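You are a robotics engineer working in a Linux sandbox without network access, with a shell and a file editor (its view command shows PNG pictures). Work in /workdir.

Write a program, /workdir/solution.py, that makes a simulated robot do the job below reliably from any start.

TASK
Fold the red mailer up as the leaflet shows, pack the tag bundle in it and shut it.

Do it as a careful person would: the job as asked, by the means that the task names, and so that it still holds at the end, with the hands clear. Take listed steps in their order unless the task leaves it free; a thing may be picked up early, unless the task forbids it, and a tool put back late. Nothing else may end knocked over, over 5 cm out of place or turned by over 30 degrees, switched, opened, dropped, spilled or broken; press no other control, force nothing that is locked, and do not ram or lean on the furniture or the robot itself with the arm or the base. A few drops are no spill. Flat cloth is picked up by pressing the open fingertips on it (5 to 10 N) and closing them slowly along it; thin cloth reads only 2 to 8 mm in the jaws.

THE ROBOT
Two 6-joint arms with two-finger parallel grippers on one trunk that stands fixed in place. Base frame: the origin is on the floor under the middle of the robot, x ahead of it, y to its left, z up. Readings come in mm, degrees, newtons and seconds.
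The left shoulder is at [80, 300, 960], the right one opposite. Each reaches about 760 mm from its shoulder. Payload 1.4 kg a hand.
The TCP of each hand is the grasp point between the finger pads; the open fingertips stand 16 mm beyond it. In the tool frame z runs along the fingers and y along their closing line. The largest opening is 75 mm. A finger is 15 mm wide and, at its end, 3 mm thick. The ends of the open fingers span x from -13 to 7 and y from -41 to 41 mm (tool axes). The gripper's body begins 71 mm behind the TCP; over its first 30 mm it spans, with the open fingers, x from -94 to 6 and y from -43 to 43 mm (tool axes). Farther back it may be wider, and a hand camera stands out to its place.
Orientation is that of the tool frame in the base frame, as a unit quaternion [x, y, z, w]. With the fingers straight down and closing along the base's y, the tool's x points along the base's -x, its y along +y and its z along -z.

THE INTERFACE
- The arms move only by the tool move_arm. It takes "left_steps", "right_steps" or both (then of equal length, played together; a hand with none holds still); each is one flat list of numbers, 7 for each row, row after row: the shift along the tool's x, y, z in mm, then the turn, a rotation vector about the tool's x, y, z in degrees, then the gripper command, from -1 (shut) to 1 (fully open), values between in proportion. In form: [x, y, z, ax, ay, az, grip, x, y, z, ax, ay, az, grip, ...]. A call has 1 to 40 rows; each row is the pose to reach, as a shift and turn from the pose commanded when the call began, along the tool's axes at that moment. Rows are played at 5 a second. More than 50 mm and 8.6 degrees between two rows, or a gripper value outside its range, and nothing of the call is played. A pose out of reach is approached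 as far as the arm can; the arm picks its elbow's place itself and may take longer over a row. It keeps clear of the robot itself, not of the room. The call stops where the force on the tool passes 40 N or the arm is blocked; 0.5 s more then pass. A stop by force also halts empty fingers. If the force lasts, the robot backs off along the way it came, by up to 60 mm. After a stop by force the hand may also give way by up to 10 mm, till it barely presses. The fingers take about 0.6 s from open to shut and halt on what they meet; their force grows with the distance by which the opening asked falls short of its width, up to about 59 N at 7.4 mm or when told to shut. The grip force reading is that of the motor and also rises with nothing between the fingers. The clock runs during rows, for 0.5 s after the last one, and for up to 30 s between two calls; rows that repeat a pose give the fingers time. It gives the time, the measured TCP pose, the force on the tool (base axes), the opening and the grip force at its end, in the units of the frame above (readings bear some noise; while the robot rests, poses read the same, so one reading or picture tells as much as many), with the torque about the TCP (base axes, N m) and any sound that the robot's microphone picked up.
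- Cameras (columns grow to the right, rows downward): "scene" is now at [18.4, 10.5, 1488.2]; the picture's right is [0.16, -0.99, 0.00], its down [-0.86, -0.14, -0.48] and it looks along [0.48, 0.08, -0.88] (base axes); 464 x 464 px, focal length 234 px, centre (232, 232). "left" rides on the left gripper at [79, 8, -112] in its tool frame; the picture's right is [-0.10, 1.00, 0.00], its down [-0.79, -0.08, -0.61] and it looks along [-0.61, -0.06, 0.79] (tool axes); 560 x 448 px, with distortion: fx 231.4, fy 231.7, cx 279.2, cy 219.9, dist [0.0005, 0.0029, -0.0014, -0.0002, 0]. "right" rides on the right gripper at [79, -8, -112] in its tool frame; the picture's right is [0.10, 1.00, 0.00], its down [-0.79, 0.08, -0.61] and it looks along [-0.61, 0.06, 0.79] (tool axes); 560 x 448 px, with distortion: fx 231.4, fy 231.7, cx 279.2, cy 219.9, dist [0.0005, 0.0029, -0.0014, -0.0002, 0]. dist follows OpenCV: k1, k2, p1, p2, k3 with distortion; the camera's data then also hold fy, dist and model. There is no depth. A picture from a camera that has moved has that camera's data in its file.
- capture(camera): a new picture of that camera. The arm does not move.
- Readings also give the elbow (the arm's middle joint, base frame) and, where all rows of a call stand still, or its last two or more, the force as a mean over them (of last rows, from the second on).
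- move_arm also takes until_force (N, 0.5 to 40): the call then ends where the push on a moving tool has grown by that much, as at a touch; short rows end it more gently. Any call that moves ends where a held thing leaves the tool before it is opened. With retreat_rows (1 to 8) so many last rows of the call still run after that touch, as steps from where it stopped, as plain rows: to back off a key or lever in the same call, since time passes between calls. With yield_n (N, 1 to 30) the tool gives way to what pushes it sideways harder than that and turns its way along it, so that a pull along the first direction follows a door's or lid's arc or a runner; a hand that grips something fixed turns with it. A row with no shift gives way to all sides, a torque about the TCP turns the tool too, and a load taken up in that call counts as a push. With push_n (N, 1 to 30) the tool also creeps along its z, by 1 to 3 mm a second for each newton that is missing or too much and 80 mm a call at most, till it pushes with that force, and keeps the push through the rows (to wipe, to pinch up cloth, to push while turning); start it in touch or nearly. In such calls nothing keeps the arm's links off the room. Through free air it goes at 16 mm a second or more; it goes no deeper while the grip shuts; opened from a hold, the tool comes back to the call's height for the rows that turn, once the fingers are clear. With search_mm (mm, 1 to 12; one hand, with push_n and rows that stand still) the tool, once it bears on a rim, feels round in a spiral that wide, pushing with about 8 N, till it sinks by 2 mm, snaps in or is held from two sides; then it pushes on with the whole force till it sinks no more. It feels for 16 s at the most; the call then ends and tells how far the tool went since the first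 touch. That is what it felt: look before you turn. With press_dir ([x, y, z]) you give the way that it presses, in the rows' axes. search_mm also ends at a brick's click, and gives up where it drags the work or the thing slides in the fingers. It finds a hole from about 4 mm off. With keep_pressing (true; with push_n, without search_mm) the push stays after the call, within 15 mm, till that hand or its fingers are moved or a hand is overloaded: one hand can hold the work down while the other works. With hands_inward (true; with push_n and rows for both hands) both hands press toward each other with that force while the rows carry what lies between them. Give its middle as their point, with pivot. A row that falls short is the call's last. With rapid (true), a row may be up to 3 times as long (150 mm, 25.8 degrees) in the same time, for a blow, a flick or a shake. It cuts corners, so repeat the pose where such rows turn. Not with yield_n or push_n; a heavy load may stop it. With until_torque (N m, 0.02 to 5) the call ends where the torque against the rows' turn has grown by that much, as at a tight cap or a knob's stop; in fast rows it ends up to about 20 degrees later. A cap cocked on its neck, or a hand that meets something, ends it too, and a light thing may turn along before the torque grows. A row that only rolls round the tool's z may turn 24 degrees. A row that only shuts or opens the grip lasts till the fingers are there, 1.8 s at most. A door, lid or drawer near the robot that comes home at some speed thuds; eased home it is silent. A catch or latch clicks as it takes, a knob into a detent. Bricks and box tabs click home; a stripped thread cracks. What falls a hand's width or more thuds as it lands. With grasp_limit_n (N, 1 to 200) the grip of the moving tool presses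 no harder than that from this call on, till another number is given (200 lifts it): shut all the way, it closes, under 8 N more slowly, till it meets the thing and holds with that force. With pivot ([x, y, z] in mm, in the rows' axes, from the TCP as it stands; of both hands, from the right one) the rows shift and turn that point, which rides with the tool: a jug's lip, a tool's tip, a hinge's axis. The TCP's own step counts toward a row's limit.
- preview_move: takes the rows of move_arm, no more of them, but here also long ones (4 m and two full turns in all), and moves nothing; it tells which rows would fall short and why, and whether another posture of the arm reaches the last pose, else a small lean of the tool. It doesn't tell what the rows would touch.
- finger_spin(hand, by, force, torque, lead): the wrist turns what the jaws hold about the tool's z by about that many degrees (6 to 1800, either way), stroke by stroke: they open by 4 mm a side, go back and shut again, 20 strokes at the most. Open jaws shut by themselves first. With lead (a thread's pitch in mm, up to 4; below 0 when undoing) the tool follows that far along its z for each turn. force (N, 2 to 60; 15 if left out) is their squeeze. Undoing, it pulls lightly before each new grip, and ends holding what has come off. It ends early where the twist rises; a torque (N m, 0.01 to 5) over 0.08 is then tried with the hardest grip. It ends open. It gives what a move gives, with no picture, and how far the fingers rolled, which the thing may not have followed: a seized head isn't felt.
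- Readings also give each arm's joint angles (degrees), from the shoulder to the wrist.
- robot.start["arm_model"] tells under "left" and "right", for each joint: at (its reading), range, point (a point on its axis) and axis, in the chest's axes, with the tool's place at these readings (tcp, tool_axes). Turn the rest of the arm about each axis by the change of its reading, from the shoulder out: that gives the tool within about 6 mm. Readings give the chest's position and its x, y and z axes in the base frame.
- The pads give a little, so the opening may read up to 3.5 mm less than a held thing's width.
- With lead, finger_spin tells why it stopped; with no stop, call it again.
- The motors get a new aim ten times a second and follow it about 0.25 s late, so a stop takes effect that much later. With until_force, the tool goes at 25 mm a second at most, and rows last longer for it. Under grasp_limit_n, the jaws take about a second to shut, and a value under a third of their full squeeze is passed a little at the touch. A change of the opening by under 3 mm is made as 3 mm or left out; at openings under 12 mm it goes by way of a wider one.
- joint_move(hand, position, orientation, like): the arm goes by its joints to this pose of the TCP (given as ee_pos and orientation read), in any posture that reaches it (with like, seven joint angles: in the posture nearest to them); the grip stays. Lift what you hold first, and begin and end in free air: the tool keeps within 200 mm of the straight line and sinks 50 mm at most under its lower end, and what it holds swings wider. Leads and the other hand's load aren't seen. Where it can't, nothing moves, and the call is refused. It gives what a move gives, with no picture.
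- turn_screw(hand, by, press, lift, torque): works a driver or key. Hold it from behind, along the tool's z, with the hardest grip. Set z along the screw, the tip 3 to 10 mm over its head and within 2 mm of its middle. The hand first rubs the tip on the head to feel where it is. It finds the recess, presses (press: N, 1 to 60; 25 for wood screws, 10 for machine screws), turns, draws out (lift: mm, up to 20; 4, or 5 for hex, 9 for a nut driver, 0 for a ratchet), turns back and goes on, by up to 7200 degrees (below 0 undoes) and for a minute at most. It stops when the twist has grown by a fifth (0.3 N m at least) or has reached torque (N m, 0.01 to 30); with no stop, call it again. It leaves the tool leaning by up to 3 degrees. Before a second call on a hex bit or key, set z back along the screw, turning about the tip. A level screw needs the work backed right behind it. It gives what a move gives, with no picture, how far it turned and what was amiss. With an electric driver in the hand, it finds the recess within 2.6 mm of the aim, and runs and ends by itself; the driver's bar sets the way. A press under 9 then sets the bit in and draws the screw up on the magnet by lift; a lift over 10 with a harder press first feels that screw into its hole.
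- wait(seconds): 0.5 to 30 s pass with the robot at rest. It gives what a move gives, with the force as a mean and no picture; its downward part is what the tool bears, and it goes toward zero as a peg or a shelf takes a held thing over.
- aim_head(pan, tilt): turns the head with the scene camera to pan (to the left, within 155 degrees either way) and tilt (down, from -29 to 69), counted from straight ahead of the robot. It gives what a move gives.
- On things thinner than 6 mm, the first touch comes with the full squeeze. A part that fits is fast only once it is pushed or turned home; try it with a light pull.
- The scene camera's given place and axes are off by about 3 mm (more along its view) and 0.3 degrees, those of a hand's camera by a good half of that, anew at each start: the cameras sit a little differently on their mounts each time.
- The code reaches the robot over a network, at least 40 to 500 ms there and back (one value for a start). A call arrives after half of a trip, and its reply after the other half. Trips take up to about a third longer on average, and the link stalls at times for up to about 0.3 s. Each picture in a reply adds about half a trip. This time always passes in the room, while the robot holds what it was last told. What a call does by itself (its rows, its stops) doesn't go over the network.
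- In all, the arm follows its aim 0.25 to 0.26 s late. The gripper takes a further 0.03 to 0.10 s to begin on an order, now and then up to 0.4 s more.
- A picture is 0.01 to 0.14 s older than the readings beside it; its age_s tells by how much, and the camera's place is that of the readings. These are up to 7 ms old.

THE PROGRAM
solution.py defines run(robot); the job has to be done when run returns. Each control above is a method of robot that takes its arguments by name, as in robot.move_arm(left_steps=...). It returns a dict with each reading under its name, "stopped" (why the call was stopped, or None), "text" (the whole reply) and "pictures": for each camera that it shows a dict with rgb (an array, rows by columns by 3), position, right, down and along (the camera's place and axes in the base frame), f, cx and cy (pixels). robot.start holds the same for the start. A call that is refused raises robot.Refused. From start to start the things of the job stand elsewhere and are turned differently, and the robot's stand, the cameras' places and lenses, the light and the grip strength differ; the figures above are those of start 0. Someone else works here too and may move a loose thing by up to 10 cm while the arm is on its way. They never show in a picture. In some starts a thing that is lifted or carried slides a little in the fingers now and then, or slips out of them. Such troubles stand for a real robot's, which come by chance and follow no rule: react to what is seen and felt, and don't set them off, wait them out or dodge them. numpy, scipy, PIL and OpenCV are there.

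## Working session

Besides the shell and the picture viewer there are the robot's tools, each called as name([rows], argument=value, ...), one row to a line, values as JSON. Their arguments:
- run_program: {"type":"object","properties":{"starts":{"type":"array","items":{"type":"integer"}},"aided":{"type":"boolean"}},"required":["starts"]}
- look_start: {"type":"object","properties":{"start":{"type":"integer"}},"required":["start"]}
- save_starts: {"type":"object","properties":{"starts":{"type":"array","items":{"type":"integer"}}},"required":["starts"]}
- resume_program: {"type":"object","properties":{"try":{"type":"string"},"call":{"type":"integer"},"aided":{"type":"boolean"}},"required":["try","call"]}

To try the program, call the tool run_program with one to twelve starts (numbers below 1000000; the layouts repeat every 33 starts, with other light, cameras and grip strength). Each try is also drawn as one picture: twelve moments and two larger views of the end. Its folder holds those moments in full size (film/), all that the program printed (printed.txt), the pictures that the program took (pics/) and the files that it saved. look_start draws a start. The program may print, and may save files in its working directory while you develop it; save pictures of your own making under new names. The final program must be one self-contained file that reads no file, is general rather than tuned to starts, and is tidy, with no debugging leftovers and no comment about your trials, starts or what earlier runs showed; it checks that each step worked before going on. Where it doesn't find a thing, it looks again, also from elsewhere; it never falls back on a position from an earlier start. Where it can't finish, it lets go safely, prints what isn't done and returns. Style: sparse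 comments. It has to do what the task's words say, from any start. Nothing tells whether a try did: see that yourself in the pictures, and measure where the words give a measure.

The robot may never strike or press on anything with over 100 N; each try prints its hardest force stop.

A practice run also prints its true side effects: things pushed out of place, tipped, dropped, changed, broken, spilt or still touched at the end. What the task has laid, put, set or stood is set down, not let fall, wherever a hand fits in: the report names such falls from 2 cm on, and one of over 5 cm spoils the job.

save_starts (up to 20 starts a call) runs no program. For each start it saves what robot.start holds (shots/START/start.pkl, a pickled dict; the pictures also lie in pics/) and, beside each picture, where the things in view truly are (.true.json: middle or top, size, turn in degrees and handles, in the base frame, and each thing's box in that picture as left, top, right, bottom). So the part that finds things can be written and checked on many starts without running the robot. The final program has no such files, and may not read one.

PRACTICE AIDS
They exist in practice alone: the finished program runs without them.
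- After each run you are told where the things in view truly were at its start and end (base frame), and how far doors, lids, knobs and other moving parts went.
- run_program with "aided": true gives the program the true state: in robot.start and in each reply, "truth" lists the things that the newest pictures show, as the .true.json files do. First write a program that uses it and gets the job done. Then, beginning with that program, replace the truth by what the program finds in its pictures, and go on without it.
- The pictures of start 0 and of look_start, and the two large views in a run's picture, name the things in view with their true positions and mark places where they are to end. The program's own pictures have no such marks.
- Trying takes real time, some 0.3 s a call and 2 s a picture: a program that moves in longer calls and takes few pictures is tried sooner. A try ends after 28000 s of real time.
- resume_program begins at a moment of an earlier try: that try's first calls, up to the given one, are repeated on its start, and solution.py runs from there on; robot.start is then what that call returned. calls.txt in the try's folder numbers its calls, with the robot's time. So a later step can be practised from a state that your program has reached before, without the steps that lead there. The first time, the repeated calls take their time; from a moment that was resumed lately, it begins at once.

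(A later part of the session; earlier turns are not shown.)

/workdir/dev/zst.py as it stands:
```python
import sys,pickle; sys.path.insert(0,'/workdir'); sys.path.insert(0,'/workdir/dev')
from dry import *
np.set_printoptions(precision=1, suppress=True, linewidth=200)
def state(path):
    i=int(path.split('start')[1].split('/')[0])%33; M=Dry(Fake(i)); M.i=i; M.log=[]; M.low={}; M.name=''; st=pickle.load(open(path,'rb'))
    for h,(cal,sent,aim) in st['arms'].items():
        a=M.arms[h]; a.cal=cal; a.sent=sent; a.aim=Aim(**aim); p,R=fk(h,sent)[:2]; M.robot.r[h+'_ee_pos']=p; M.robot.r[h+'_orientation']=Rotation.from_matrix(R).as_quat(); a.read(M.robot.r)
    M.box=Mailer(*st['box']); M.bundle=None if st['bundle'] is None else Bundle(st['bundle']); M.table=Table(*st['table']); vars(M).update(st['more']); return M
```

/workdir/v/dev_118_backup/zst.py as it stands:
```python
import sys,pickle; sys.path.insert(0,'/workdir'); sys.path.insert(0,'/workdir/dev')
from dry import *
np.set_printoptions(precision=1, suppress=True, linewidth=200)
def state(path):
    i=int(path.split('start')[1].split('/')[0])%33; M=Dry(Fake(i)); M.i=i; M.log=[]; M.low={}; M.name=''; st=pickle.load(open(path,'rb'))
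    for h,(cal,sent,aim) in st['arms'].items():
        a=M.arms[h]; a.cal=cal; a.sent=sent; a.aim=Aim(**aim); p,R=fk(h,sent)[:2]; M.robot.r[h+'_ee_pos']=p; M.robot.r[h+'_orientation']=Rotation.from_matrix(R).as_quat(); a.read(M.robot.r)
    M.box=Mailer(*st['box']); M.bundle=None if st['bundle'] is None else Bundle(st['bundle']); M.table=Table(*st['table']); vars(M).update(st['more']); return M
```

```bash
cd /workdir && cat dev/h_move.py dev/m_run.py
```

```text
# ---------------------------------------------------------------- moving the blank and the bundle about

SPOTS = [vec(u, v, CARD) for u, v in ((-104, 0), (104, 0), (0, 138), (0, 0), (0, -66), (-155, 0), (155, 0), (0, 203), (-55, 0), (55, 0))]
BLANK = card_points(Mailer((0, 0, 0)))[::2] - TABLE * UP
CORNERS = np.vstack([(outline + np.roll(outline, k, axis=0)) / 2 for outline in OUTLINES.values() for k in (0, 1)])
BALANCE = vec(0, 45, 0)
CELLS, CELL, HOME = (28, 24, 48), vec(12, 20, 7.5), (5, 10, 0)  # a grid of the blank's places; HOME is the first place's cell
FACES = [vec(u, v, 0) for u, v in ((1, 0), (0, 1), (-1, 0), (0, -1))]
GRIP_STYLES = [(tilt, turn, flip) for tilt in (0, 10, 20, 30, 40) for turn in (0, 180) for flip in (1, -1)]


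def blank_points(places, points=BLANK):
    """Points of the flat blank at each of some places."""
    (x, y, turn), (u, v, z) = np.transpose(places)[..., None], points.T
    return np.stack(np.broadcast_arrays(x + u * cos(turn) - v * sin(turn), y + u * sin(turn) + v * cos(turn), z + TABLE), axis=-1)


def places_between(*stops, step=12):
    path = [stops[0]]
    for a, b in zip(stops, stops[1:]):
        count = int((np.linalg.norm((b - a)[:2]) + 2.4 * abs(b[2] - a[2])) / step) + 1
        path += [a + (b - a) * (i + 1) / count for i in range(count)]
    return path


def outward(hand, p):
    """The bearing and distance of a point from a shoulder."""
    x, y = (p - shoulder(hand))[:2]
    return np.degrees(np.arctan2(y, x)), np.hypot(x, y)


def leaning(hand, p, tilt):
    """The shut fingers on a point, the hand leaning toward its shoulder."""
    out = outward(hand, p)[0]
    R = frame(pointing(out - 15 * SIGN[hand], tilt), -pointing(out, 90))
    return Aim(p, R, tip=lowest_tip(R))


def bundle_grip(bundle, style, lift=0.0, width=OPEN):
    tilt, turn, flip = style
    R = bundle.R @ spin([0, 0, turn]) @ frame(vec(-sin(tilt), 0, -cos(tilt)), vec(flip, 0, 0))
    return Aim(bundle.origin + UP * (7 + lift) + R[:, 2] * (8, 8, 0), R, width, tip=lowest_tip(R) * (1, 0, 1))


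class Mover(Eyes):
    @property
    def first_place(self):
        """Where the left hand reaches the tip of the flat lid."""
        return vec(max(380, self.table.front + 52), 110, 0)

    @property
    def edge_place(self):
        """Where the front wall sticks out over the table's edge."""
        return vec(self.table.front + 79, 100, -80) if self.table.front < 345 else vec(self.table.front + 73, 100, -90)

    @property
    def bench_place(self):
        return vec(max(410, self.table.front + 54), max(75, self.table.right + 220), -90)

    def blank_room(self, places, bundle):
        points = blank_points(places, CORNERS)
        return np.min([self.table.leaflet_gap(points), points[..., 0].min(1) - 130,
                       self.table.margin(blank_points(places, BALANCE[None])[:, 0]) - 25,
                       np.full(len(places), 99) if bundle is None else bundle.gap(points)], axis=0)

    def route(self, bundle):
        """Places along which the flat blank gets to the first place with the least effort, and that effort."""
        cells, start = np.indices(CELLS).reshape(3, -1).T, self.box.place
        places = self.first_place + (cells - HOME) * CELL
        x, _, turn = places.T
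        toll = 1 + np.maximum(18 - self.blank_room(places, bundle), 0) ** 2 / 16 + np.maximum(x - 500, 0) / 60
        # flaps that droop beyond the table's edge catch on it as they come back, so turning near it costs more too
        depth = np.clip([(OUTLINES[name][:, :2] @ [cos(turn), -sin(turn)]).max(0) + x - self.table.front for name in CREASES], -15, 15)

        def number(cell):
            return np.ravel_multi_index(np.transpose(cell), CELLS, ('clip', 'clip', 'wrap'))
        moves = np.mgrid[-1:2, -1:2, -1:2].reshape(3, -1).T
        ends = [number(cells + move) for move in moves]
        costs = [np.linalg.norm(move * CELL * (1, 1, 2.4)) * toll[end] + abs(move[2]) * np.maximum(self.table.front + 110 - x, 0) / 2
                 + 8 * np.maximum(depth[:, end] - depth, 0).sum(0) for move, end in zip(moves, ends)]
        graph = csr_matrix((np.ravel(costs), (np.ravel(ends), np.tile(number(cells), len(moves)))))
        effort, onward = dijkstra(graph, indices=number(HOME), return_predecessors=True)
        way = [number(np.round((start - self.first_place) / CELL).astype(int) + HOME)]
        while onward[way[-1]] >= 0:
            way.append(onward[way[-1]])
        stops = np.array([start, *places[way[3:-2:3] + way[-1:]]])
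        stops[:, 2] = np.unwrap(stops[:, 2], period=360)
        return list(stops), effort[way[0]]

    def shove_plan(self, path):
        """Fingertips of both hands on the flat blank along a path of its places, or None."""
        checked = [Mailer(path[i]) for i in np.linspace(0, len(path) - 1, 5).astype(int)]
        things = None if self.bundle is None else self.bundle.points()
        middle, best = self.box.at(*BALANCE), (2, None)
        for spots in ((a, b) for a in SPOTS for b in SPOTS if np.linalg.norm(a - b) > 145):
            points = np.array([[blank.at(*spot) for spot in spots] for blank in checked])
            far = [max(outward(hand, p[k])[1] for p in points) for k, hand in enumerate(HANDS)]
            if max(far) > 640 or (points[:, 0, 1] - points[:, 1, 1]).min() < 22 or self.table.margin(points).min() < 12:
                continue
            # should one finger slip, the other must not draw the blank off the table
            if self.table.margin(middle + points - points[0]).min() < min(self.table.margin(middle) - 8, 20):
                continue
            tilts = [np.clip((d - 440) / 3.6, 12, 44) for d in far]
            aims = [[leaning(hand, p[k], tilts[k]) for k, hand in enumerate(HANDS)] for p in points]
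            best = max(best, (min(min(self.room('left', [a], b, things), self.room('right', [b], a, things)) for a, b in aims),
                              (spots, tilts)), key=lambda x: x[0])
            if best[0] > 12:
                break
        if best[1]:
            return {hand: [leaning(hand, Mailer(place).at(*spot), tilt) for place in path]
                    for hand, spot, tilt in zip(HANDS, *best[1])}

    def drag(self, rows, force, speed=80):
        """Presses fingertips down, takes along what lies under them, and lifts them."""
        self.together({h: [r[0].shifted(UP * 3), r[0].but(push=-UP * 4), r[0].but(push=-UP * force)] for h, r in rows.items()}, 50)
        pulls = {}
        for hand, aims in rows.items():
            ways = np.gradient([a.p for a in aims], axis=0)
            ways /= np.linalg.norm(ways, axis=1, keepdims=True) + 0.5
            drawn = [a.but(push=force * (0.55 * way - UP)) for a, way in zip(aims, ways)]
            pulls[hand] = drawn + [drawn[-1], aims[-1].but(push=-force * UP)]
        self.together(pulls, speed)
        self.together({hand: [aims[-1], aims[-1].shifted(UP * 30)] for hand, aims in rows.items()}, 60)

    def bring_blank(self):
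        """Shoves and turns the flat blank to the first place."""
        caught = False
        for _ in range(20):
            blank = self.box
            miss = self.first_place - blank.place
            if np.abs(miss[:2]).max() < 15 and abs(wrap(miss[2])) < 7:
                return self.park()
            *stops, end = self.route(self.bundle)[0]
            past = end - stops[-1]
            path = places_between(*stops, end + np.clip(past / 2, (-4, -4, -8), (4, 4, 8)))
            plans = (self.shove_plan(path[:count]) for count in dict.fromkeys(min(n, len(path)) for n in (16, 12, 9, 6, 3)))
            rows = next(filter(None, plans), None)
            if rows is None:
                path = places_between(blank.place, blank.place + np.clip(miss, (-45, -90, 0), (45, 90, 0)))
                rows = self.pull_plan(path)
            for hand in HANDS:
                if hand not in rows or self.room(OTHER[hand], [rows.get(OTHER[hand], rows[hand])[0]], alone=False) < 10:
                    self.park(hand)
            for hand, aims in rows.items():
                self.travel(hand, aims[0].shifted(UP * 30))
            if apart(self.see(), blank) < 8:
                self.drag({hand: aims[:-1:3] + aims[-1:] if caught else aims for hand, aims in rows.items()}, 14, 240 if caught else 80)
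                self.box = planned = blank.at_place(path[max(map(len, rows.values())) - 1])
                caught = apart(self.see(place=(15, 15, 12)), planned) > 0.6 * apart(blank, planned) > 25
        raise Trouble("the flat mailer doesn't go to its place")

    def pull_plan(self, path):
        """One fingertip draws the blank toward where both hands reach it."""
        points = [Mailer(place).at(0, 25, CARD) for place in path]
        hand = min(HANDS, key=lambda h: outward(h, points[0])[1])
        tilt = np.clip((outward(hand, points[0])[1] - 440) / 3.6, 12, 44)
        return {hand: [leaning(hand, p, tilt) for p in points]}

    def bundle_room(self, bundle):
        """How far a bundle stays from where the mailer is going to be worked on."""
        blanks = blank_points(places_between(self.first_place, self.edge_place, step=50) + [self.bench_place])
        x, y, _ = side = np.mgrid[-135:136:15, -255:1:15, 0:1].reshape(3, -1)
        side = side.T + vec(*self.bench_place[:2], TABLE)
        return min(bundle.gap(np.vstack([*blanks, side[np.abs(x) < 80]])),
                   bundle.gap(side[(x < 60 - 0.33 * y) & (x > 0.12 * y - 82)]) + 21)

    def clear_bundle(self):
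        """Puts the bundle aside if it lies in the way of the folding."""
        for _ in range(4):
            bundle = self.bundle or self.find_bundle()
            table, card, most = self.table, card_points(self.box), self.route(None)[1] + 250
            if (bundle.gap(card) > 3 and self.bundle_room(bundle) > 8 and self.route(bundle)[1] < most
                    and outward('right', bundle.origin)[1] < 625):
                return self.park()

            def merit(place):
                gaps = (self.bundle_room(place), place.gap(card), table.leaflet_gap(place.points()) - 15, table.margin(place.origin) - 15,
                        place.origin[1] - table.right - 30 * abs(sin(place.place[2])))
                return min(*gaps, 30) + min(gaps) / 10 - max(outward('right', place.origin)[1] - 520, 0) / 6 - apart(place, bundle) / 100
            places = [Bundle((x, y, turn)) for x in np.arange(table.front + 60, table.front + 400, 25)
                      for y in table.right + vec(42, 65, 90) for turn in (0, 25, 55, 90)]
            places = sorted(places, key=merit, reverse=True)[:14]
            places = [place for place in places[:8] if self.route(place)[1] < most] + places
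            there = np.linalg.norm(places[0].origin - bundle.origin) < 15
            if there and merit(places[0]) < merit(bundle) + 4:
                return self.park()
            if not any(self.carry_bundle(place) for place in places):
                if there:
                    return self.park()
                self.drag_bundle(places[0].origin)
            self.park()
            self.see()
            self.find_bundle()

    def in_box(self, bundle):
        u, v, _ = self.box.local(bundle.origin)
        return self.box.angles['outer', 1] > 80 and abs(u) < SIDE and abs(v) < WALL

    def way_over_table(self, goal):
        """Places and heights that take the bundle, low over the table, to its goal or to the side of the box."""
        start, stops = self.bundle.place, [goal.place]
        if self.in_box(self.bundle):
            return [(self.bundle, 6)]
        if self.in_box(goal):
            u, v, _ = self.box.local(self.bundle.origin)
            stops = [vec(*self.box.at(u, v)[:2], bundle.place[2])
                     for u, v, bundle in ((max(u, 195), v, self.bundle), (195, -8, goal), (168, -8, goal))]
        places = [Bundle(place) for place in places_between(start, *stops, step=35)]
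        walls = card_points(self.box)
        walls = walls[np.abs(walls[:, 2] - TABLE - 25) < 18]
        low = 12 if not len(walls) or min(place.gap(walls) for place in places[1:]) > 6 else 56
        return [(place, low) for place in places]

    def way_down(self, start, goal):
        """Places and heights that take the bundle on to its goal, only just over the box's wall."""
        if not self.in_box(goal):
            return [(goal, 6), (goal, 0)]
        stops = [] if self.in_box(start) else [(155, -10, 58), (90, -8, 58), (25, -5, 57), (0, -2, 54)]
        return [(Bundle(goal.place + (*self.box.way(u, v)[:2], 0)), up) for u, v, up in stops + [(0, 0, 7), (0, 0, CARD)]]

    def carry_plan(self, goal):
        """A style of grip and the goal, turned either way round, that the right arm reaches all the way; or None."""
        # over the box, the hand may nudge the open lid back
        card, nudged = (raised_points(box) for box in (self.box, self.box.but({'lid': min(self.box.angles['lid'], -11)})))

        def clearance(aim, place, up):
            if self.in_box(place):
                return hand_gap(aim, nudged).min() + (3 if up > 30 else 13)
            return hand_gap(aim, card).min(initial=99) - 4

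        def room(plan):
            style, end = plan
            ends = [bundle_grip(self.bundle, style, 60), bundle_grip(end, style, 56)]
            if self.room('right', ends) < 4:
                return self.gaps.min()
            stops = [(self.bundle, 0)] + self.way_over_table(end) + self.way_down(self.bundle, end)
            way = [bundle_grip(place, style, up, 58) for place, up in stops]
            return min(self.room('right', ends + way), *(clearance(aim, *stop) for aim, stop in zip(way, stops)))
        goals = [Bundle(goal.like(self.bundle).place + (0, 0, turn)) for turn in (0, 180, -180)]
        goals = [end for end in goals if abs(end.place[2] - self.bundle.place[2]) < 140]
        plan = choose(((style, end) for style in GRIP_STYLES for end in goals), room, 8, -np.inf)
        return plan if room(plan) >= 4 else None

    def carry_bundle(self, goal):
        """Takes the bundle to a place on the table or in the box; False if the arm can't."""
        hand = 'right'
        for _ in range(4):
            plan = self.carry_plan(goal)
            if plan is None:
                return False
            style, goal = plan
            self.travel(hand, bundle_grip(self.bundle, style, 60))
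            expected, self.bundle = self.bundle, search_bundle(self.look(hand), self.bundle) or self.find_bundle()
            self.bundled()  #D
            self.bundle = self.bundle.like(expected)
            if apart(self.bundle, expected) < 9 and not self.parked(hand):
                break
        else:
            raise Trouble("the tag bundle doesn't lie still")
        start, box, way = self.bundle, self.box, self.way_over_table(goal)
        grasp = bundle_grip(start, style, CARD, 66) if self.in_box(start) else bundle_grip(start, style)
        self.go(hand, grasp.shifted(UP * 45), grasp, speed=80)
        self.go(hand, *[grasp.but(width=SHUT)] * 6, grasp_limit_n=20)
        self.check_hold()
        self.bundle = None
        self.go(hand, *[bundle_grip(place, style, up, SHUT) for place, up in way])
        if self.in_box(goal):
            goal = Bundle(goal.place + self.see().place - box.place)
        *way, over, put = (bundle_grip(place, style, up, SHUT) for place, up in way[-1:] + self.way_down(start, goal))
        self.check_hold()
        self.go(hand, *way)
        self.check_hold()
        self.go(hand, over, put.but(push=-UP * 3), speed=50)
        self.go(hand, *[put.but(width=61)] * 3, put.shifted(UP * 20, width=61), put.shifted(UP * 55, width=61), speed=80)
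        self.bundle = goal
        return True

    def check_hold(self):
        if not 48 < self.arms['right'].width < 60:
            raise Trouble("the tag bundle isn't in the fingers")

    def drag_plan(self, spots, pull):
        """Rows for a fingertip that starts at one of these spots of the bundle and goes along a pull, or None."""
        hand, card = 'right', card_points(self.box)

        def fingertip(start, share, roll, azimuth):
            out, far = outward(hand, start + pull * share)
            tilt = np.clip((max(far, outward(hand, start)[1] - 60) - 430) / 4, 20, 66)
            R = frame(pointing(out + azimuth, tilt), -pointing(out + azimuth, 90)) @ spin([0, 0, roll])
            return Aim(start + pull * share, R, tip=lowest_tip(R))

        def room(aims):
            return self.room(hand, aims[::3], card=card)
        starts = sorted((self.bundle.origin + self.bundle.R @ spot for spot in spots), key=lambda p: outward(hand, p)[1])
        rows = choose(([fingertip(start, share, roll, azimuth) for share in np.linspace(0, 1, 13)] for start in starts[:2]
                       for azimuth in (0, 20, -15) for roll in (30, -30, 55, -55, 90, -90, 0)), room, 4, -np.inf)
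        return rows if rows and room(rows) > 0 else None

    def drag_bundle(self, goal):
        """Draws the bundle toward a place with a fingertip: hooked over its far edge, on its top, or against its side."""
        hand, failed = 'right', 0
        for _ in range(6):
            bundle = self.bundle
            pull = (goal - bundle.origin) * 140 / max(np.linalg.norm(goal - bundle.origin), 140)
            behind = [face for face in FACES if bundle.R @ face @ pull <= -0.6 * np.linalg.norm(pull)]
            far = [face for face in behind if bundle.R @ face @ pointing(outward(hand, bundle.origin)[0], 90) > 0.3]
            kinds = ([face * (62, 37, 0) + (u * face[1], 0, 19) for face in far for u in (-30, 0, 30)],
                     [vec(u, 0, 22) for u in (-25, 25)], [face * (64, 39, 0) + UP * 14 for face in behind])
            plans = [rows for spots in kinds if (rows := self.drag_plan(spots, pull))]
            if not plans:
                raise Trouble("the right arm doesn't reach the tag bundle")
            rows = plans[failed % len(plans)]
            self.travel(hand, rows[0].shifted(UP * 35))
            self.bundle = search_bundle(self.look(hand), bundle) or search_bundle(self.look('scene')) or bundle
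            self.bundled()  #D
            if np.linalg.norm(self.bundle.origin - bundle.origin) < 10:
                self.drag({hand: rows}, 7)
                self.bundle = Bundle(bundle.place + pull)
                self.park(hand)
                if (self.find_bundle().origin - bundle.origin) @ pull >= 0.2 * pull @ pull:
                    return
                failed += 1
        raise Trouble("the tag bundle doesn't move")


# ---------------------------------------------------------------- the job

class Job(Folder):
    def __init__(self, robot):
        super().__init__(robot)
        self.ready = self.packed = False

    def prepare(self):
        self.survey()
        self.calibrate(3)
        self.clear_bundle()
        self.bring_blank()
        self.calibrate(5)
        self.clear_bundle()
        self.ready = True

    def pack(self):
        self.centre_box()
        for _ in range(4):
            self.find_bundle()
            inside, beside = (Bundle((*self.box.at(u, v)[:2], self.box.place[2])) for u, v in ((0, 2), (172, -15)))
            if self.carry_bundle(inside):
                break
            if self.bundle.gap(beside.origin[None]) < -20 and abs(sin(self.bundle.place[2] - beside.place[2])) < 0.2:
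                raise Trouble("the right arm doesn't reach into the box")
            if not self.carry_bundle(beside):
                self.drag_bundle(beside.origin)
            self.park()
        self.park()
        self.see()
        u, v, _ = self.box.local(self.find_bundle().origin)
        self.packed = abs(u) < 13 and abs(v) < 18

    def settled(self, name):
        return name not in self.loose and self.box.angles[name] > 75

    def steps(self):
        """Each step's name and action, what the creases may look like after it, and whether it is done."""
        def folded(*names, least=62):
            return lambda: all(self.box.angles[name] > least for name in names)
        yield 'finding the things', self.prepare, [], lambda: self.ready
        yield 'back wall', self.back_wall, [{'back': a, 'lid': b} for a, b in ((70, -10), (25, 25), (0, 0))], folded('back', least=55)
        yield 'front wall', self.front_wall, [{'front': a} for a in (72, 35, 0)], folded('front', least=55)
        for s in (-1, 1):
            ears = [(wall + ' ear', s) for wall in WALLS]
            yield f'{WORKER[s]} ears', partial(self.ears, s), [dict(zip(ears, x)) for x in ((88, 88), (88, 0), (0, 0))], folded(*ears)
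        for s in (1, -1):
            outcomes = [side_angles(s, *x) for x in ((90, 90, 90), (45, 50, 50), (0, 17, 3))]
            yield f'{WORKER[s]} side wall', partial(self.side, s), outcomes, partial(self.settled, ('inner', s))
        yield 'packing the tag bundle', self.pack, [], lambda: self.packed
        for s in (1, -1):
            yield f'{WORKER[s]} wing', partial(self.wing, s), [{('wing', s): a} for a in (62, 0)], partial(self.settled, ('wing', s))
        yield 'shutting the lid', self.lid, [{'lid': a, 'tuck': b} for a, b in ((91, 88), (50, 55), (-8, 50))], partial(self.settled, 'lid')

    def attempt(self, action, outcomes, done):
        for _ in range(4):
            try:
                action()
                if outcomes and 'tuck' not in self.loose:
                    self.see()
            except Trouble as trouble:
                print('Trouble:', trouble)
                self.troubled()  #D
                self.free_hands()
                with suppress(Trouble):
                    if outcomes:
                        self.see({}, *outcomes)
            if done():
                return True
        return False

    def work(self):
        """Does the steps in their order; gives the names of those that are left."""
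        steps = list(self.steps())
        for k, (name, *step) in enumerate(steps):
            if self.skipped(k, name): continue  #D
            try:
                if self.attempt(*step):
                    continue
            except Exception as error:
                print('Error:', repr(error))
                self.crashed()  #D
            with suppress(Exception):
                self.free_hands()
            return [name for name, *_ in steps[k:]]
        return []


def run(robot):
    left = Job(robot).work()
    print('Not done: ' + ', '.join(left) if left else 'The mailer is packed and shut.')
```

```bash
cd /workdir && sed -n 274,360p dev/k_job.py; cat dev/f_hands.py; cat dry.sh mk.sh
```

```text
        if self.see({'front': 80}, {'front': 0}).angles['front'] < 50:
            raise Trouble("the front wall doesn't lift")
        self.go(hand, wall_grip(self.box, 88, 30), *[wall_grip(self.box, 88)] * 3, speed=60, grasp_limit_n=30)
        self.let_go('right')
        self.park('right')
        self.drag_to_bench(partial(wall_grip, angle=88))
        self.box = self.box.but({'front': 74})
        self.go(hand, wall_grip(self.box, 74), *[wall_grip(self.box, 74, 30)] * 2, speed=60)
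        self.release(hand)

    def drag_to_bench(self, grip):
        """Takes the box, which the left hand holds, to where the hands have room."""
        self.go('left', *[grip(Mailer(place)) for place in way_to(self.box.place, self.bench_place)], speed=80)
        self.box = self.box.at_place(self.bench_place)

    def centre_box(self):
        """Brings the box back to its place if it has got away from it."""
        miss = self.box.place - self.bench_place
        if np.abs(miss[:2]).max() < 25 and abs(wrap(miss[2])) < 10:
            return

        def room(grip):
            return self.room('left', [grip(self.box)], card=card_points(self.box, only=['lid', 'tuck', ('wing', -1)]))
        grip = partial(wall_grip, angle=self.box.angles['front'])
        if self.box.angles['outer', -1] > 80:
            grip = choose((partial(side_grip, tilt=tilt) for tilt in (25, 35, 45, 15)), room, least=-np.inf)
            if room(grip) < 0:
                return
        wide = grip(self.box, width=26)
        self.travel('left', wide.shifted(-60 * wide.R[:, 2]))
        self.confirm()
        self.go('left', wide, *[grip(self.box)] * 3, speed=60, grasp_limit_n=30)
        self.drag_to_bench(grip)
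        self.go('left', *[grip(self.box, width=26)] * 3)
        self.release('left')
        self.see(place=(12, 12, 10))

    # ------------------------------------------------------------ ears

    def ear_push(self, s, wall, angle, share=1.0, tilt=38):
        box, name, t = self.box, (wall + ' ear', s), 1 if wall == 'back' else -1
        bent = box.but({name: angle, wall: np.interp(angle, (0, 110, 160), (box.angles[wall], 58, 45))})
        p, turn = bent.at(s * (EAR + 29), t * (WALL + 15), -4, name), np.interp(angle, (0, 90, 160), (-10, 0, 35))
        p += bent.way(0, t, 0, wall) * max(TABLE + 9 - p[2], 0) / sin(bent.angles[wall])
        tilt = np.interp(angle, (10, 50), (tilt, 38))
        R = facing(WORKER[s], p, box.way(-s * cos(turn) * sin(tilt), t * sin(turn) * sin(38), -cos(tilt)), box.way(-s, 0))
        return Aim(p, R, SHUT, share * moment('ear', angle) / 29 * bent.way(0, 0, 1, name), vec(1, 0, 16))

    def ears(self, s):
        hand = WORKER[s]
        self.centre_box()
        work = [self.ear_push(s, wall, a) for wall in WALLS for a in (-25, 60, 110, 160)]
        self.hold(OTHER[hand], work, [self.box], [(-s * 10, 0), (-s * 25, 0)])
        self.see()
        for wall in WALLS:
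            things = self.bundle.points()
            pushes = (partial(self.ear_push, s, wall, tilt=tilt) for tilt in (38, 33, 29))
            name, push = (wall + ' ear', s), choose(pushes, lambda push: hand_gap(push(-27), things).min(), 7, -np.inf)
            self.loose.add(name)
            for dwell in (10, 25, 40):
                first = self.box.angles[name] - 25
                if first > 60:
                    break
                self.travel(hand, push(first, 0).shifted(-40 * push(first).R[:, 2]))
                self.go(hand, push(first, 0), speed=70)
                over = [push(a) for a in np.arange(first + 10, 162, 9)] + [push(162)] * dwell
                self.play({hand: over + [push(a, 0) for a in range(150, 60, -14)]})
                self.let_go(hand, 50)
                self.see({name: 88, wall: 55}, {})
        self.release(OTHER[hand])

    # ------------------------------------------------------------ side walls

    def side_lean(self, s, lean, slant=None):
        slant = np.interp(lean, (-20, 0), (slant or self.slant, SLANTS[0]))
        return self.box.R @ spin([0, s * lean, 0]) @ spin([slant, 0, 0]) @ frame(-UP, (0, -1, 0))

    def side_edge(self, s, angle):
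        box, R = self.box, self.side_lean(s, 4)
        return (Aim(box.at(s * (131 + 47 * cos(angle)), -22, 47 * sin(angle) + 0.2), R, 40, tip=pad(R, box.way(s, 0), 40) + (6, 0, 0)),
                box.way(-s * cos(angle), 0, -sin(angle)))

    def side_push(self, s, outer, over, lean=0, width=SHUT, reach=23, share=1.0):
        """One finger on the inner wall, which is turned by over against the outer wall."""
        box = self.box
        bent = box.but(side_angles(s, outer, over / 2, over / 2))
        p, R = bent.at(s * (INNER + reach), -6, 0, ('inner', s)), self.side_lean(s, lean)


# ---------------------------------------------------------------- hands at the table

PARK = vec(-45, 0, 100, 70, 90, 0)


def pointing(azimuth, tilt):
    return vec(cos(azimuth) * sin(tilt), sin(azimuth) * sin(tilt), -cos(tilt))


def lowest_tip(R):
    """The point of the shut fingers that meets the table first."""
    return vec(1 - np.clip(30 * R[2, 0], -6, 6), -np.clip(15 * R[2, 1], -2.7, 2.7), 16)


def facing(hand, p, z, x, most=106):
    """An orientation with z as given and x as near to the wanted way as the wrist can roll."""
    R = frame(z, x)
    for _ in range(4):
        roll = ik(hand, p - R @ POINT, R)[0][5]
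        R = R @ spin([0, 0, SIGN[hand] * (roll - np.clip(roll, -most, most))])
    return R


class Hands(Motion):
    def __init__(self, robot):
        super().__init__(robot)
        self.box = self.bundle = self.table = self.gaps = None

    def shape(self, hand, aim):
        q, margin = self.arms[hand].joints(aim)
        return aim, hand_points(aim), arm_balls(hand, q), (q, margin)

    def room(self, hand, aims, other=None, card=None, floor=None, alone=True):
        """The least room, in mm, that a hand has at these aims; a joint's margin counts 1 mm a degree."""
        beside, its_points, its_balls, _ = self.shape(OTHER[hand], other or self.arms[OTHER[hand]].aim)
        gaps = []
        for aim, points, balls, (q, margin) in (self.shape(hand, aim) for aim in aims):
            commanded = hand_points(Aim(*fk(hand, q)[:2], aim.width, tip=0 * UP))
            gaps.append([margin, arms_gap(balls, its_balls), hand_gap(aim, its_points).min(), hand_gap(beside, points).min(),
                         min(body_gap(points), body_gap(commanded)) + 6, body_gap(balls[:6], BALLS[:6, 4]),
                         points[-len(PALM_SKIN):, 2].min() - TABLE if floor is None else points[:, 2].min() - TABLE - floor,
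                         99 if card is None else min(hand_gap(aim, card).min(), (cdist(card, balls[:6]) - BALLS[:6, 4]).min()),
                         self.table.leaflet_gap(points)])
        self.gaps = np.min(gaps, axis=0)
        return self.gaps.min() if alone else self.gaps[1:4].min()

    def things(self):
        points = card_points(self.box)
        return points if self.bundle is None else np.vstack([points, self.bundle.points()])

    def travel(self, hand, goal):
        """Takes a free hand to a goal on a way that keeps clear of everything."""
        arm, things = self.arms[hand], self.things()
        start = arm.aim.but(push=0 * UP)
        middle = (arm.joints(start)[0] + arm.joints(goal)[0]) / 2
        park = arm.aim_at(PARK, goal.width)
        ways = [[]] + [[arm.aim_at(middle - (0, up, 0, 0, 0, 0), goal.width)] for up in (8, 16, 26)]
        for up in (50, 110):
            a, b = start.shifted(UP * up), goal.shifted(UP * up)
            ways += [[a], [b], [a, b]]
        a, b = (x.shifted(-50 * x.R[:, 2] + 20 * UP) for x in (start, goal))
        ways += [[a], [b], [a, b], [park], [a, park, b]]
        for x, y, z in ((0, 70, 30), (0, 140, 50), (-50, 100, 40), (60, 100, 40)):
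            a, b = (end.shifted(vec(x, y * SIGN[hand], z)) for end in (start, goal))
            ways += [[a], [b], [a, b]]
        ways += [[arm.aim_at(middle + x, goal.width)] for x in np.random.default_rng(0).normal(0, 22, (40, 6))]
        needed = min(self.room(hand, [start, goal], card=things, floor=0) - 3, 15)
        best = -np.inf, None
        for way in ways:
            stops = [start] + way + [goal]
            rows = sum((self.swing(hand, b, a) for a, b in zip(stops, stops[1:])), [])
            best = max(best, (self.room(hand, rows, card=things, floor=0), rows), key=lambda x: x[0])
            if best[0] >= needed:
                break
        if best[0] < min(needed, 2):
            raise Trouble(f'no free way for the {hand} hand')
        self.play({hand: best[1]})

    def parked(self, hand):
        return np.abs(self.arms[hand].sent - PARK).max() < 10

    def park(self, *hands):
        for hand in hands or HANDS:
            if not self.parked(hand):
                self.travel(hand, self.arms[hand].aim_at(PARK, SHUT))

    def let_go(self, hand, back=60):
        aim = self.arms[hand].aim.but(push=0 * UP)
        self.go(hand, aim, aim.shifted(UP * 4), aim.shifted(-aim.R[:, 2] * back), speed=90)

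    def free_hands(self):
        """Lets go of whatever the hands hold or press on, and takes them out of the way."""
        order = sorted(HANDS, key=lambda hand: np.linalg.norm(self.arms[hand].aim.push))
        for hand in order:
            arm = self.arms[hand]
            with suppress(Trouble):
                if arm.astray:
                    self.settle(hand)
                if not self.parked(hand):
                    loose = arm.actual().but(width=min(arm.width + 16, OPEN))
                    ways = [loose.shifted(way * far) for far in (70, 40) for way in (-loose.R[:, 2], UP, unit(UP - loose.R[:, 2]))]
                    self.go(hand, loose, loose, choose(ways, lambda aim: self.room(hand, [aim]), 5, -np.inf), speed=60, grasp_limit_n=200)
        for hand in order * 2:
            with suppress(Trouble):
                self.park(hand)


def choose(options, room, enough=10, least=0):
    """The first option with enough room, else the one with the most."""
    best = -np.inf, None
    for option in options:
        best = max(best, (room(option), option), key=lambda x: x[0])
        if best[0] >= enough:
            break
    if best[0] < least:
        raise Trouble('no room for the hands')
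    return best[1]
export OMP_NUM_THREADS=1; cd /workdir
python3 dev/dry.py ${1:-99} $(seq 0 2 32) > v/d1.txt 2>&1 & python3 dev/dry.py ${1:-99} $(seq 1 2 32) > v/d2.txt 2>&1; wait
cat v/d1.txt v/d2.txt | sed 's/ *alongs [^O]*The/ The/; s/The mailer is packed and shut./OK/; s/v3 v3 //; s/v5 v5 //; s/calls=.*//; s/carry\[[^]]*\]/c/g; s/\. /./g; s/xe=//; s/  */ /g' | cut -c1-130 | tr '\n' ';' | cut -c1-2500
#!/bin/bash
# mk.sh X.py [state.pk]
cd /workdir; cat dev/[a-m]_*.py > lib.py; cat lib.py dev/dbg.py > solution.py
if [ -n "$2" ]; then echo "STATE='$(base64 -w0 $2)'" >> solution.py; fi
cat "$1" >> solution.py; python3 -m py_compile solution.py
```

```bash
cd /workdir && cat dev/mc.py; cat dev/e_room.py; nproc
```

```text
"""mc.py mode seed0 seed1 : mode r = random blank places (prepare only); c = random arm errors (whole job)"""
import sys; sys.path.insert(0,'/workdir/dev')
from zst import *
A=np.array([c for v in pickle.load(open('/workdir/dev/cals.pk','rb')).values() for c in v])
class R(Dry):
    def survey(s):
        super().survey(); g=s.rng
        for a in s.arms.values():
            a.cal=A.mean(0)+1.15*(g.multivariate_normal(A.mean(0),np.cov(A.T))-A.mean(0)); a.aim=a.aim_at(a.sent,a.aim.width)
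        if s.mode=='r':
            while True:
                m=Mailer((s.table.front+g.uniform(70,220),g.uniform(-90,300),g.uniform(-180,180))); P=card_points(m)
                if s.table.margin(P).min()>-8 and s.table.leaflet_gap(P)>-10 and s.bundle.gap(P)>3 and m.place[0]<590: break
            s.box=m
        s.log.append(f'{s.box.place.round().astype(int)}')
    def drag(s,rows,*f):
        s.worst=min(s.worst,s.table.margin(s.box.at(*BALANCE))); super().drag(rows,*f)
mode=sys.argv[1]
for seed in range(int(sys.argv[2]),int(sys.argv[3])):
    i=seed%33; M=R(Fake(i)); M.i=i; M.log=[]; M.low={}; M.stop=0 if mode=='r' else 99; M.mode=mode; M.rng=np.random.default_rng(seed); M.worst=999
    lib.search_bundle=lambda *a,**k:M.bundle; lib.print=lambda *a:a[0].startswith(('    alongs','    reach')) or M.log.append(' '.join(map(str,a)).strip()[:40])
    try: M.log.append(' '.join(M.work()) or 'OK')
    except Exception as e: M.log.append(f'FAIL {M.name} {e!r} '+'<'.join(f.name for f in traceback.extract_tb(e.__traceback__)[::-1][:6])+str(M.gaps))
    builtins.print(seed,i,f'xe={T[i][0]:.0f} w{M.worst:.0f}',' '.join(x[:1] if x.startswith('carry') else x for x in M.log if x[0]!='v'),''.join(f'\n      {" ".join(k)} {v:.0f}' for k,v in M.low.items()),flush=True)


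# ---------------------------------------------------------------- room for the hands

def block(*corners):
    hull = ConvexHull(np.array(corners, float))
    return np.unique(hull.equations.round(5), axis=0), hull.points


def slab(*levels):
    """A convex piece from its cuts across the tool: (z, x from, x to, y from, y to) each."""
    return block(*[(x, y, z) for z, x0, x1, y0, y1 in levels for x in (x0, x1) for y in (y0, y1)])


FINGER = [slab((16, -5, 7, 0, 2.8), (-13, -33, 7, 0, 9)), slab((-13, -33, 7, 0, 9), (-52, -72, 7, 0, 25), (-68, -80, 7, 0, 25))]
PALM = [slab((-64, -94, 7, -43, 43), (-101, -94, 7, -43, 43)), slab((-101, -78, -10, -34, 34), (-170, -78, -10, -34, 34)),
        slab((-100, -10, 100, -20, 20), (-138, -10, 100, -20, 20))]
# balls round the links: link, place, radius
BALLS = np.array([(0, 0, 0, -150, 43), (0, 12, 0, -80, 36), (0, 16, 0, -17, 36), (1, -5, 0, -60, 49), (1, -67, 0, 0, 36),
                  (1, 0, 0, -6, 36), (2, -44, 0, -150, 33), (2, -55, 22, -72, 41), (2, -55, -22, -72, 41),
                  (2, -20, 0, -35, 30), (2, 88, 0, -120, 14)], float)


def skin(pieces, step=14):
    """Points along the edges of convex pieces."""
    points = [a + (b - a) * t for _, corners in pieces for i, a in enumerate(corners) for j, b in enumerate(corners[:i])
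              if i ^ j in (1, 2) or i - j == 4 for t in np.linspace(0, 1, int(np.linalg.norm(b - a) / step) + 2)]
    return np.unique(np.round(points, 2), axis=0)


FINGER_SKIN, PALM_SKIN = skin(FINGER), skin(PALM, 20)


def hand_points(aim):
    finger = FINGER_SKIN + (0, aim.width / 2, 0)
    return np.vstack([finger, finger * (1, -1, 1), PALM_SKIN]) @ aim.R.T + aim.tcp()


def hand_gap(aim, points):
    """How far each point is from the hand."""
    local = (points - aim.tcp()) @ aim.R
    beside = np.column_stack([local[:, 0], np.abs(local[:, 1]) - aim.width / 2, local[:, 2]])
    return np.min([(p @ planes[:, :3].T + planes[:, 3]).max(1)
                   for p, pieces in ((beside, FINGER), (local, PALM)) for planes, _ in pieces], axis=0)


def arm_balls(hand, q):
    p, R, axes, points = fk(hand, q)
    links = [(frame(points[k] - points[k - 1], cross(axes[1], points[k] - points[k - 1])), points[k]) for k in (3, 4)]
    links.append((R, p))
    return np.array([links[int(b[0])][0] @ b[1:4] + links[int(b[0])][1] for b in BALLS])


def arms_gap(left, right):
    """The room between the two arms' links, from their balls."""
    gap = cdist(left, right) - BALLS[:, 4:] - BALLS[:, 4]
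    gap[7:, 7:] = np.inf
    return gap.min()


def body_gap(points, radius=0):
    """How far points stay from the slab that carries the arms."""
    ahead, above = points[:, 0] - 170, np.abs(points[:, 2] - 830) - 40
    return (np.hypot(np.maximum(ahead, 0), np.maximum(above, 0)) + np.minimum(np.maximum(ahead, above), 0) - radius).min()


def arm_pieces(hand, q, aim):
    """The arm and its hand as convex pieces, a little too large, for masking them in pictures."""
    ball = np.array([unit(v) for v in np.mgrid[-1:2, -1:2, -1:2].reshape(3, -1).T if v.any()])
    points = fk(hand, q)[3]
    links = [np.vstack([a + (b - a) * t + ball * 52 for t in (0, 0.5, 1)]) for a, b in zip(points[1:4], points[2:5])]
    fingers = [(skin([piece]) + (0, aim.width / 2, 0)) * (1, side, 1) for piece in FINGER for side in (1, -1)]
    return links, [piece @ aim.R.T + aim.tcp() for piece in fingers + [skin([piece]) for piece in PALM]]
2
```

```bash
cd /workdir && cat dev/dry.py | head -90; cat dev/d_arm.py
```

```text
import sys,pickle,time,traceback,builtins; sys.path.insert(0,'/workdir')
import lib
from lib import *
np.set_printoptions(precision=0, suppress=True, linewidth=200)
T=pickle.load(open('/workdir/dev/tables.pk','rb')); L=pickle.load(open('/workdir/dev/layouts.pk','rb'))
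GN='margin links h1 h2 bodyH bodyL floor card leaflet'.split()
class Fake:
    Refused=KeyError
    def __init__(s,i):
        s.start=pickle.load(open(f'/workdir/shots/{i}/start.pkl','rb')); s.r={k:v for k,v in s.start.items() if k!='pictures'}; s.r['text']='heard: click'; s.n=0; s.rows=0
    def move_arm(s,**kw):
        s.n+=1
        for h in HANDS:
            if h+'_steps' in kw:
                rows=np.array(kw[h+'_steps']).reshape(-1,7); s.rows+=len(rows); prev=np.zeros(7)
                for r in rows:
                    if np.linalg.norm(r[:3]-prev[:3])>50 or np.linalg.norm(rotvec(spin(prev[3:6]).T@spin(r[3:6])))>8.6: raise KeyError(f'row too long {r-prev}')
                    prev=r
                R=Rotation.from_quat(s.r[h+'_orientation']).as_matrix(); s.r[h+'_ee_pos']=np.array(s.r[h+'_ee_pos'])+R@r[:3]; s.r[h+'_orientation']=Rotation.from_matrix(R@spin(r[3:6])).as_quat(); s.r[h+'_gripper_width']=(r[6]+1)*37.5
        return s.r
    def wait(s,**kw): return s.r
    def joint_move(s,**kw): return s.r
class Dry(Job):
    def __getattr__(s,n):
        if n in('peek','bundled','override'): return lambda *a:None
        raise AttributeError(n)
    def troubled(s): raise
    def crashed(s): raise
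    def skipped(s,k,name): s.name=name; return k>s.stop
    def see(s,*g,place=None):
        if g: s.box=s.box.but(g[s.__dict__.pop('pick',0)])
        return s.box
    def turn_wing(s,k): super().turn_wing(k); s.pick=1
    def look(s,c): return None
    def find_bundle(s): return s.bundle
    def check_hold(s): pass
    def survey(s):
        s.play({h:s.swing(h,a.aim_at(PARK,SHUT)) for h,a in s.arms.items()})
        t=T[s.i]; s.box=Mailer(L[s.i]['m']); s.bundle=Bundle(L[s.i]['b']); r={6:-170,16:-170,26:-270}.get(s.i,round((t[1]+20)/50)*50-20); s.table=Table(t[0],r,r+680,t[3])
    def calibrate(s,n):
        s.park()
        for h in HANDS:
            v=s.viewpoints(h,n,[]); s.log.append(f'v{len(v)}')
            for a in v: s.travel(h,a)
            s.park(h)
    def drag(s,rows,*f): s.log.append('.' if len(rows)==2 else f'z{list(rows.values())[0][0].p[2]-TABLE:.0f}'); super().drag(rows,*f)
    def prepare(s): super().prepare(); s.log.append(f'R{s.bundle_room(s.bundle):.0f}@{outward("right",s.bundle.origin)[1]:.0f}')
    def carry_bundle(s,goal):
        ok=super().carry_bundle(goal)
        if ok: s.log.append(f'carry{goal.place}')
        return ok
    def play(s,rows,**o):
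        for i in range(max(map(len,rows.values()))):
            now={h:rows[h][min(i,len(rows[h])-1)] if h in rows else s.arms[h].aim for h in HANDS}
            if i%2==0 and s.table or s.table and i==max(map(len,rows.values()))-1:
                for h in rows:
                    s.room(h,[now[h]],now[OTHER[h]]); who=next(f.name for f in traceback.extract_stack()[::-1] if f.name not in('play','go','together','travel','park','let_go'))
                    for n,g in zip(GN,s.gaps):
                        if g<(4 if n in('margin','links','bodyH','bodyL') else 2): k=(s.name[:9],who,h[0],n); s.low[k]=min(s.low.get(k,99),g)
        super().play(rows,**o)
def one(i,stop=99):
    M=Dry(Fake(i)); M.i=i; M.log=[]; M.low={}; M.stop=stop; t=time.time()
    lib.search_bundle=lambda *a,**k:M.bundle; lib.print=lambda *a:a[0].startswith(('    alongs','    reach')) or M.log.append(' '.join(map(str,a))[:40])
    try: M.log.append(' '.join(M.work()) or 'OK')
    except Exception as e:
        M.log.append(f'FAIL {M.name} {e!r} '+'<'.join(f'{f.name}' for f in traceback.extract_tb(e.__traceback__)[::-1][:6])+str(M.gaps))
    builtins.print(i,f'xe={T[i][0]:.0f}',' '.join(M.log),f'calls={M.robot.n} rows={M.robot.rows} cpu={time.time()-t:.0f}',''.join(f'\n      {" ".join(k)} {v:.0f}' for k,v in M.low.items()),flush=True)
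if __name__=='__main__':
    stop=int(sys.argv[1])
    for i in map(int,sys.argv[2:]): one(i,stop)


# ---------------------------------------------------------------- moving

POINT = vec(0, 0, 16)  # the ends of the shut fingers, in the tool frame
SHUT, OPEN = 0.0, 75.0


class Trouble(Exception):
    pass


class Aim:
    """A wanted place p of a point of the tool, with its orientation, opening and the force it is to push with."""

    def __init__(self, p, R, width=SHUT, push=(0, 0, 0), tip=POINT):
        self.p, self.R, self.width = np.array(p, float), R, width
        self.push, self.tip = np.array(push, float), np.array(tip, float)

    def but(self, **changes):
        return Aim(**{**vars(self), **changes})

    def shifted(self, by, **changes):
        return self.but(p=self.p + by, **changes)

    def about(self, tip):
        return self.but(p=self.p + self.R @ (tip - self.tip), tip=tip)

    def tcp(self):
        return self.p - self.R @ self.tip

    def toward(self, b, t):
        def mix(x, y):
            return x + (y - x) * t
        return Aim(mix(self.p, b.p), self.R @ spin(rotvec(self.R.T @ b.R) * t), mix(self.width, b.width),
                   mix(self.push, b.push), mix(self.tip, b.tip))


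class Arm:
    def __init__(self, hand, reading):
        self.hand, self.cal, self.astray = hand, CAL_MEAN.copy(), False
        self.read(reading)
        self.sent = self.q.copy()
        self.aim = self.actual()

    def read(self, reading):
        R = Rotation.from_quat(reading[self.hand + '_orientation']).as_matrix()
        self.q = ik(self.hand, np.array(reading[self.hand + '_ee_pos'], float), R)[0]
        self.width = reading[self.hand + '_gripper_width']
        self.force = np.array(reading[self.hand + '_contact_force'], float)  #D

    def bent(self):
        return self.q + sag(self.hand, self.q) + FLEX * (self.q - self.sent)

    def actual(self, tip=POINT):
        return Aim(*true_pose(self.hand, self.cal, self.bent()), self.width, tip=0 * UP).about(tip)

    def joints(self, aim):
        """The angles to command for an aim, and their margin."""
        B, base = spin([self.cal[9], self.cal[10], 0]), shoulder(self.hand)
        q, slack = ik(self.hand, base + B.T @ (aim.tcp() - base - self.cal[6:9]), B.T @ aim.R)
        p, R, axes, points = fk(self.hand, q)
        give = (1 + FLEX) * np.degrees(levers(axes, points, p + R @ aim.tip) @ aim.push / STIFF)
        q = q - self.cal[:6] - sag(self.hand, q) + give
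        return q, min(slack / 2, (q - LIMITS[:, 0]).min(), (LIMITS[:, 1] - q).min())

    def aim_at(self, q, width):
        return Aim(*true_pose(self.hand, self.cal, q + sag(self.hand, q)), width, tip=0 * UP).about(POINT)


class Motion:
    def __init__(self, robot):
        self.robot = robot
        self.arms = {h: Arm(h, robot.start) for h in HANDS}
        self.heard = ''

    def row_count(self, hand, a, b, speed):
        (p0, R0), (p1, R1) = (fk(hand, self.arms[hand].joints(x)[0])[:2] for x in (a, b))
        far = max(np.linalg.norm(p1 - p0), np.linalg.norm(b.p - a.p))
        return int(max(far / (speed / 5), np.linalg.norm(rotvec(R0.T @ R1)) / min(7, speed / 10), abs(b.width - a.width) / 25) + 0.99) or 1

    def swing(self, hand, aim, start=None, pace=1.0):
        """Rows on which the joints turn evenly."""
        arm = self.arms[hand]
        start = start or arm.aim
        q0, q1 = arm.joints(start)[0], arm.joints(aim)[0]
        poses = [fk(hand, q0 + (q1 - q0) * t)[:2] for t in np.linspace(0, 1, 9)]
        steps = [max(np.linalg.norm(b[0] - a[0]) / 42, np.linalg.norm(rotvec(a[1].T @ b[1])) / 7.5)
                 for a, b in zip(poses, poses[1:])]
        n = int(max(8 * max(steps) / pace, abs(aim.width - start.width) / 25)) + 1
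        return [arm.aim_at(q0 + (q1 - q0) * t, start.width + (aim.width - start.width) * t)
                for t in np.arange(1, n) / n] + [aim]

    def play(self, rows, **options):
        """Plays the rows of one hand or both."""
        for hand, aims in rows.items():
            if min(self.arms[hand].joints(aim)[1] for aim in aims) < 0:
                raise Trouble(f"the {hand} arm doesn't reach")
        count = max(map(len, rows.values()))
        for first in range(0, count, 40):
            steps, ends = {}, {}
            for hand, aims in rows.items():
                arm = self.arms[hand]
                p0, R0 = fk(hand, arm.sent)[:2]
                numbers = []
                for i in range(first, min(first + 40, count)):
                    aim = aims[min(i, len(aims) - 1)]
                    q = arm.joints(aim)[0]
                    p, R = fk(hand, q)[:2]
                    numbers += map(float, [*(R0.T @ (p - p0)), *rotvec(R0.T @ R), np.clip(aim.width / 37.5 - 1, -1, 1)])
                steps[hand + '_steps'], ends[hand] = numbers, (q, aim)
            try:
                self.take(self.robot.move_arm(**steps, **options), ends)
            except self.robot.Refused as refusal:
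                raise Trouble(str(refusal))

    def take(self, reply, ends):
        self.heard += reply['text']
        short = reply['stopped'] or ('out of reach' in reply['text'] and 'out of reach')
        for hand, arm in self.arms.items():
            arm.read(reply)
            if hand in ends:
                arm.sent, arm.aim = ends[hand]
            if short:
                arm.sent, arm.astray = arm.q.copy(), True
                arm.aim = arm.actual()
        if short:
            raise Trouble(f'the arm stopped: {short}')

    def settle(self, hand):
        """Makes the command agree with the arm again after a move that fell short."""
        arm = self.arms[hand]
        p, R = fk(hand, arm.q)[:2]
        with suppress(self.robot.Refused):
            self.take(self.robot.joint_move(hand=hand, position=p.tolist(), orientation=Rotation.from_matrix(R).as_quat().tolist()),
                      {hand: (arm.q.copy(), arm.actual())})
        arm.astray = False

    def go(self, hand, *aims, speed=120, **options):
        self.together({hand: aims}, speed, **options)

    def together(self, ways, speed, **options):
        """Moves the hands, in step, along straight lines through their aims."""
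        rows = {hand: [self.arms[hand].aim] for hand in ways}
        for goals in zip(*ways.values()):
            legs = [(hand, rows[hand][-1].about(b.tip), b) for hand, b in zip(ways, goals)]
            count = max(self.row_count(*leg, speed) for leg in legs)
            for hand, a, b in legs:
                rows[hand] += [a.toward(b, (i + 1) / count) for i in range(count)]
        self.play({hand: aims[1:] for hand, aims in rows.items()}, **options)

    def pause(self, seconds):
        self.take(self.robot.wait(seconds=seconds), {})
```

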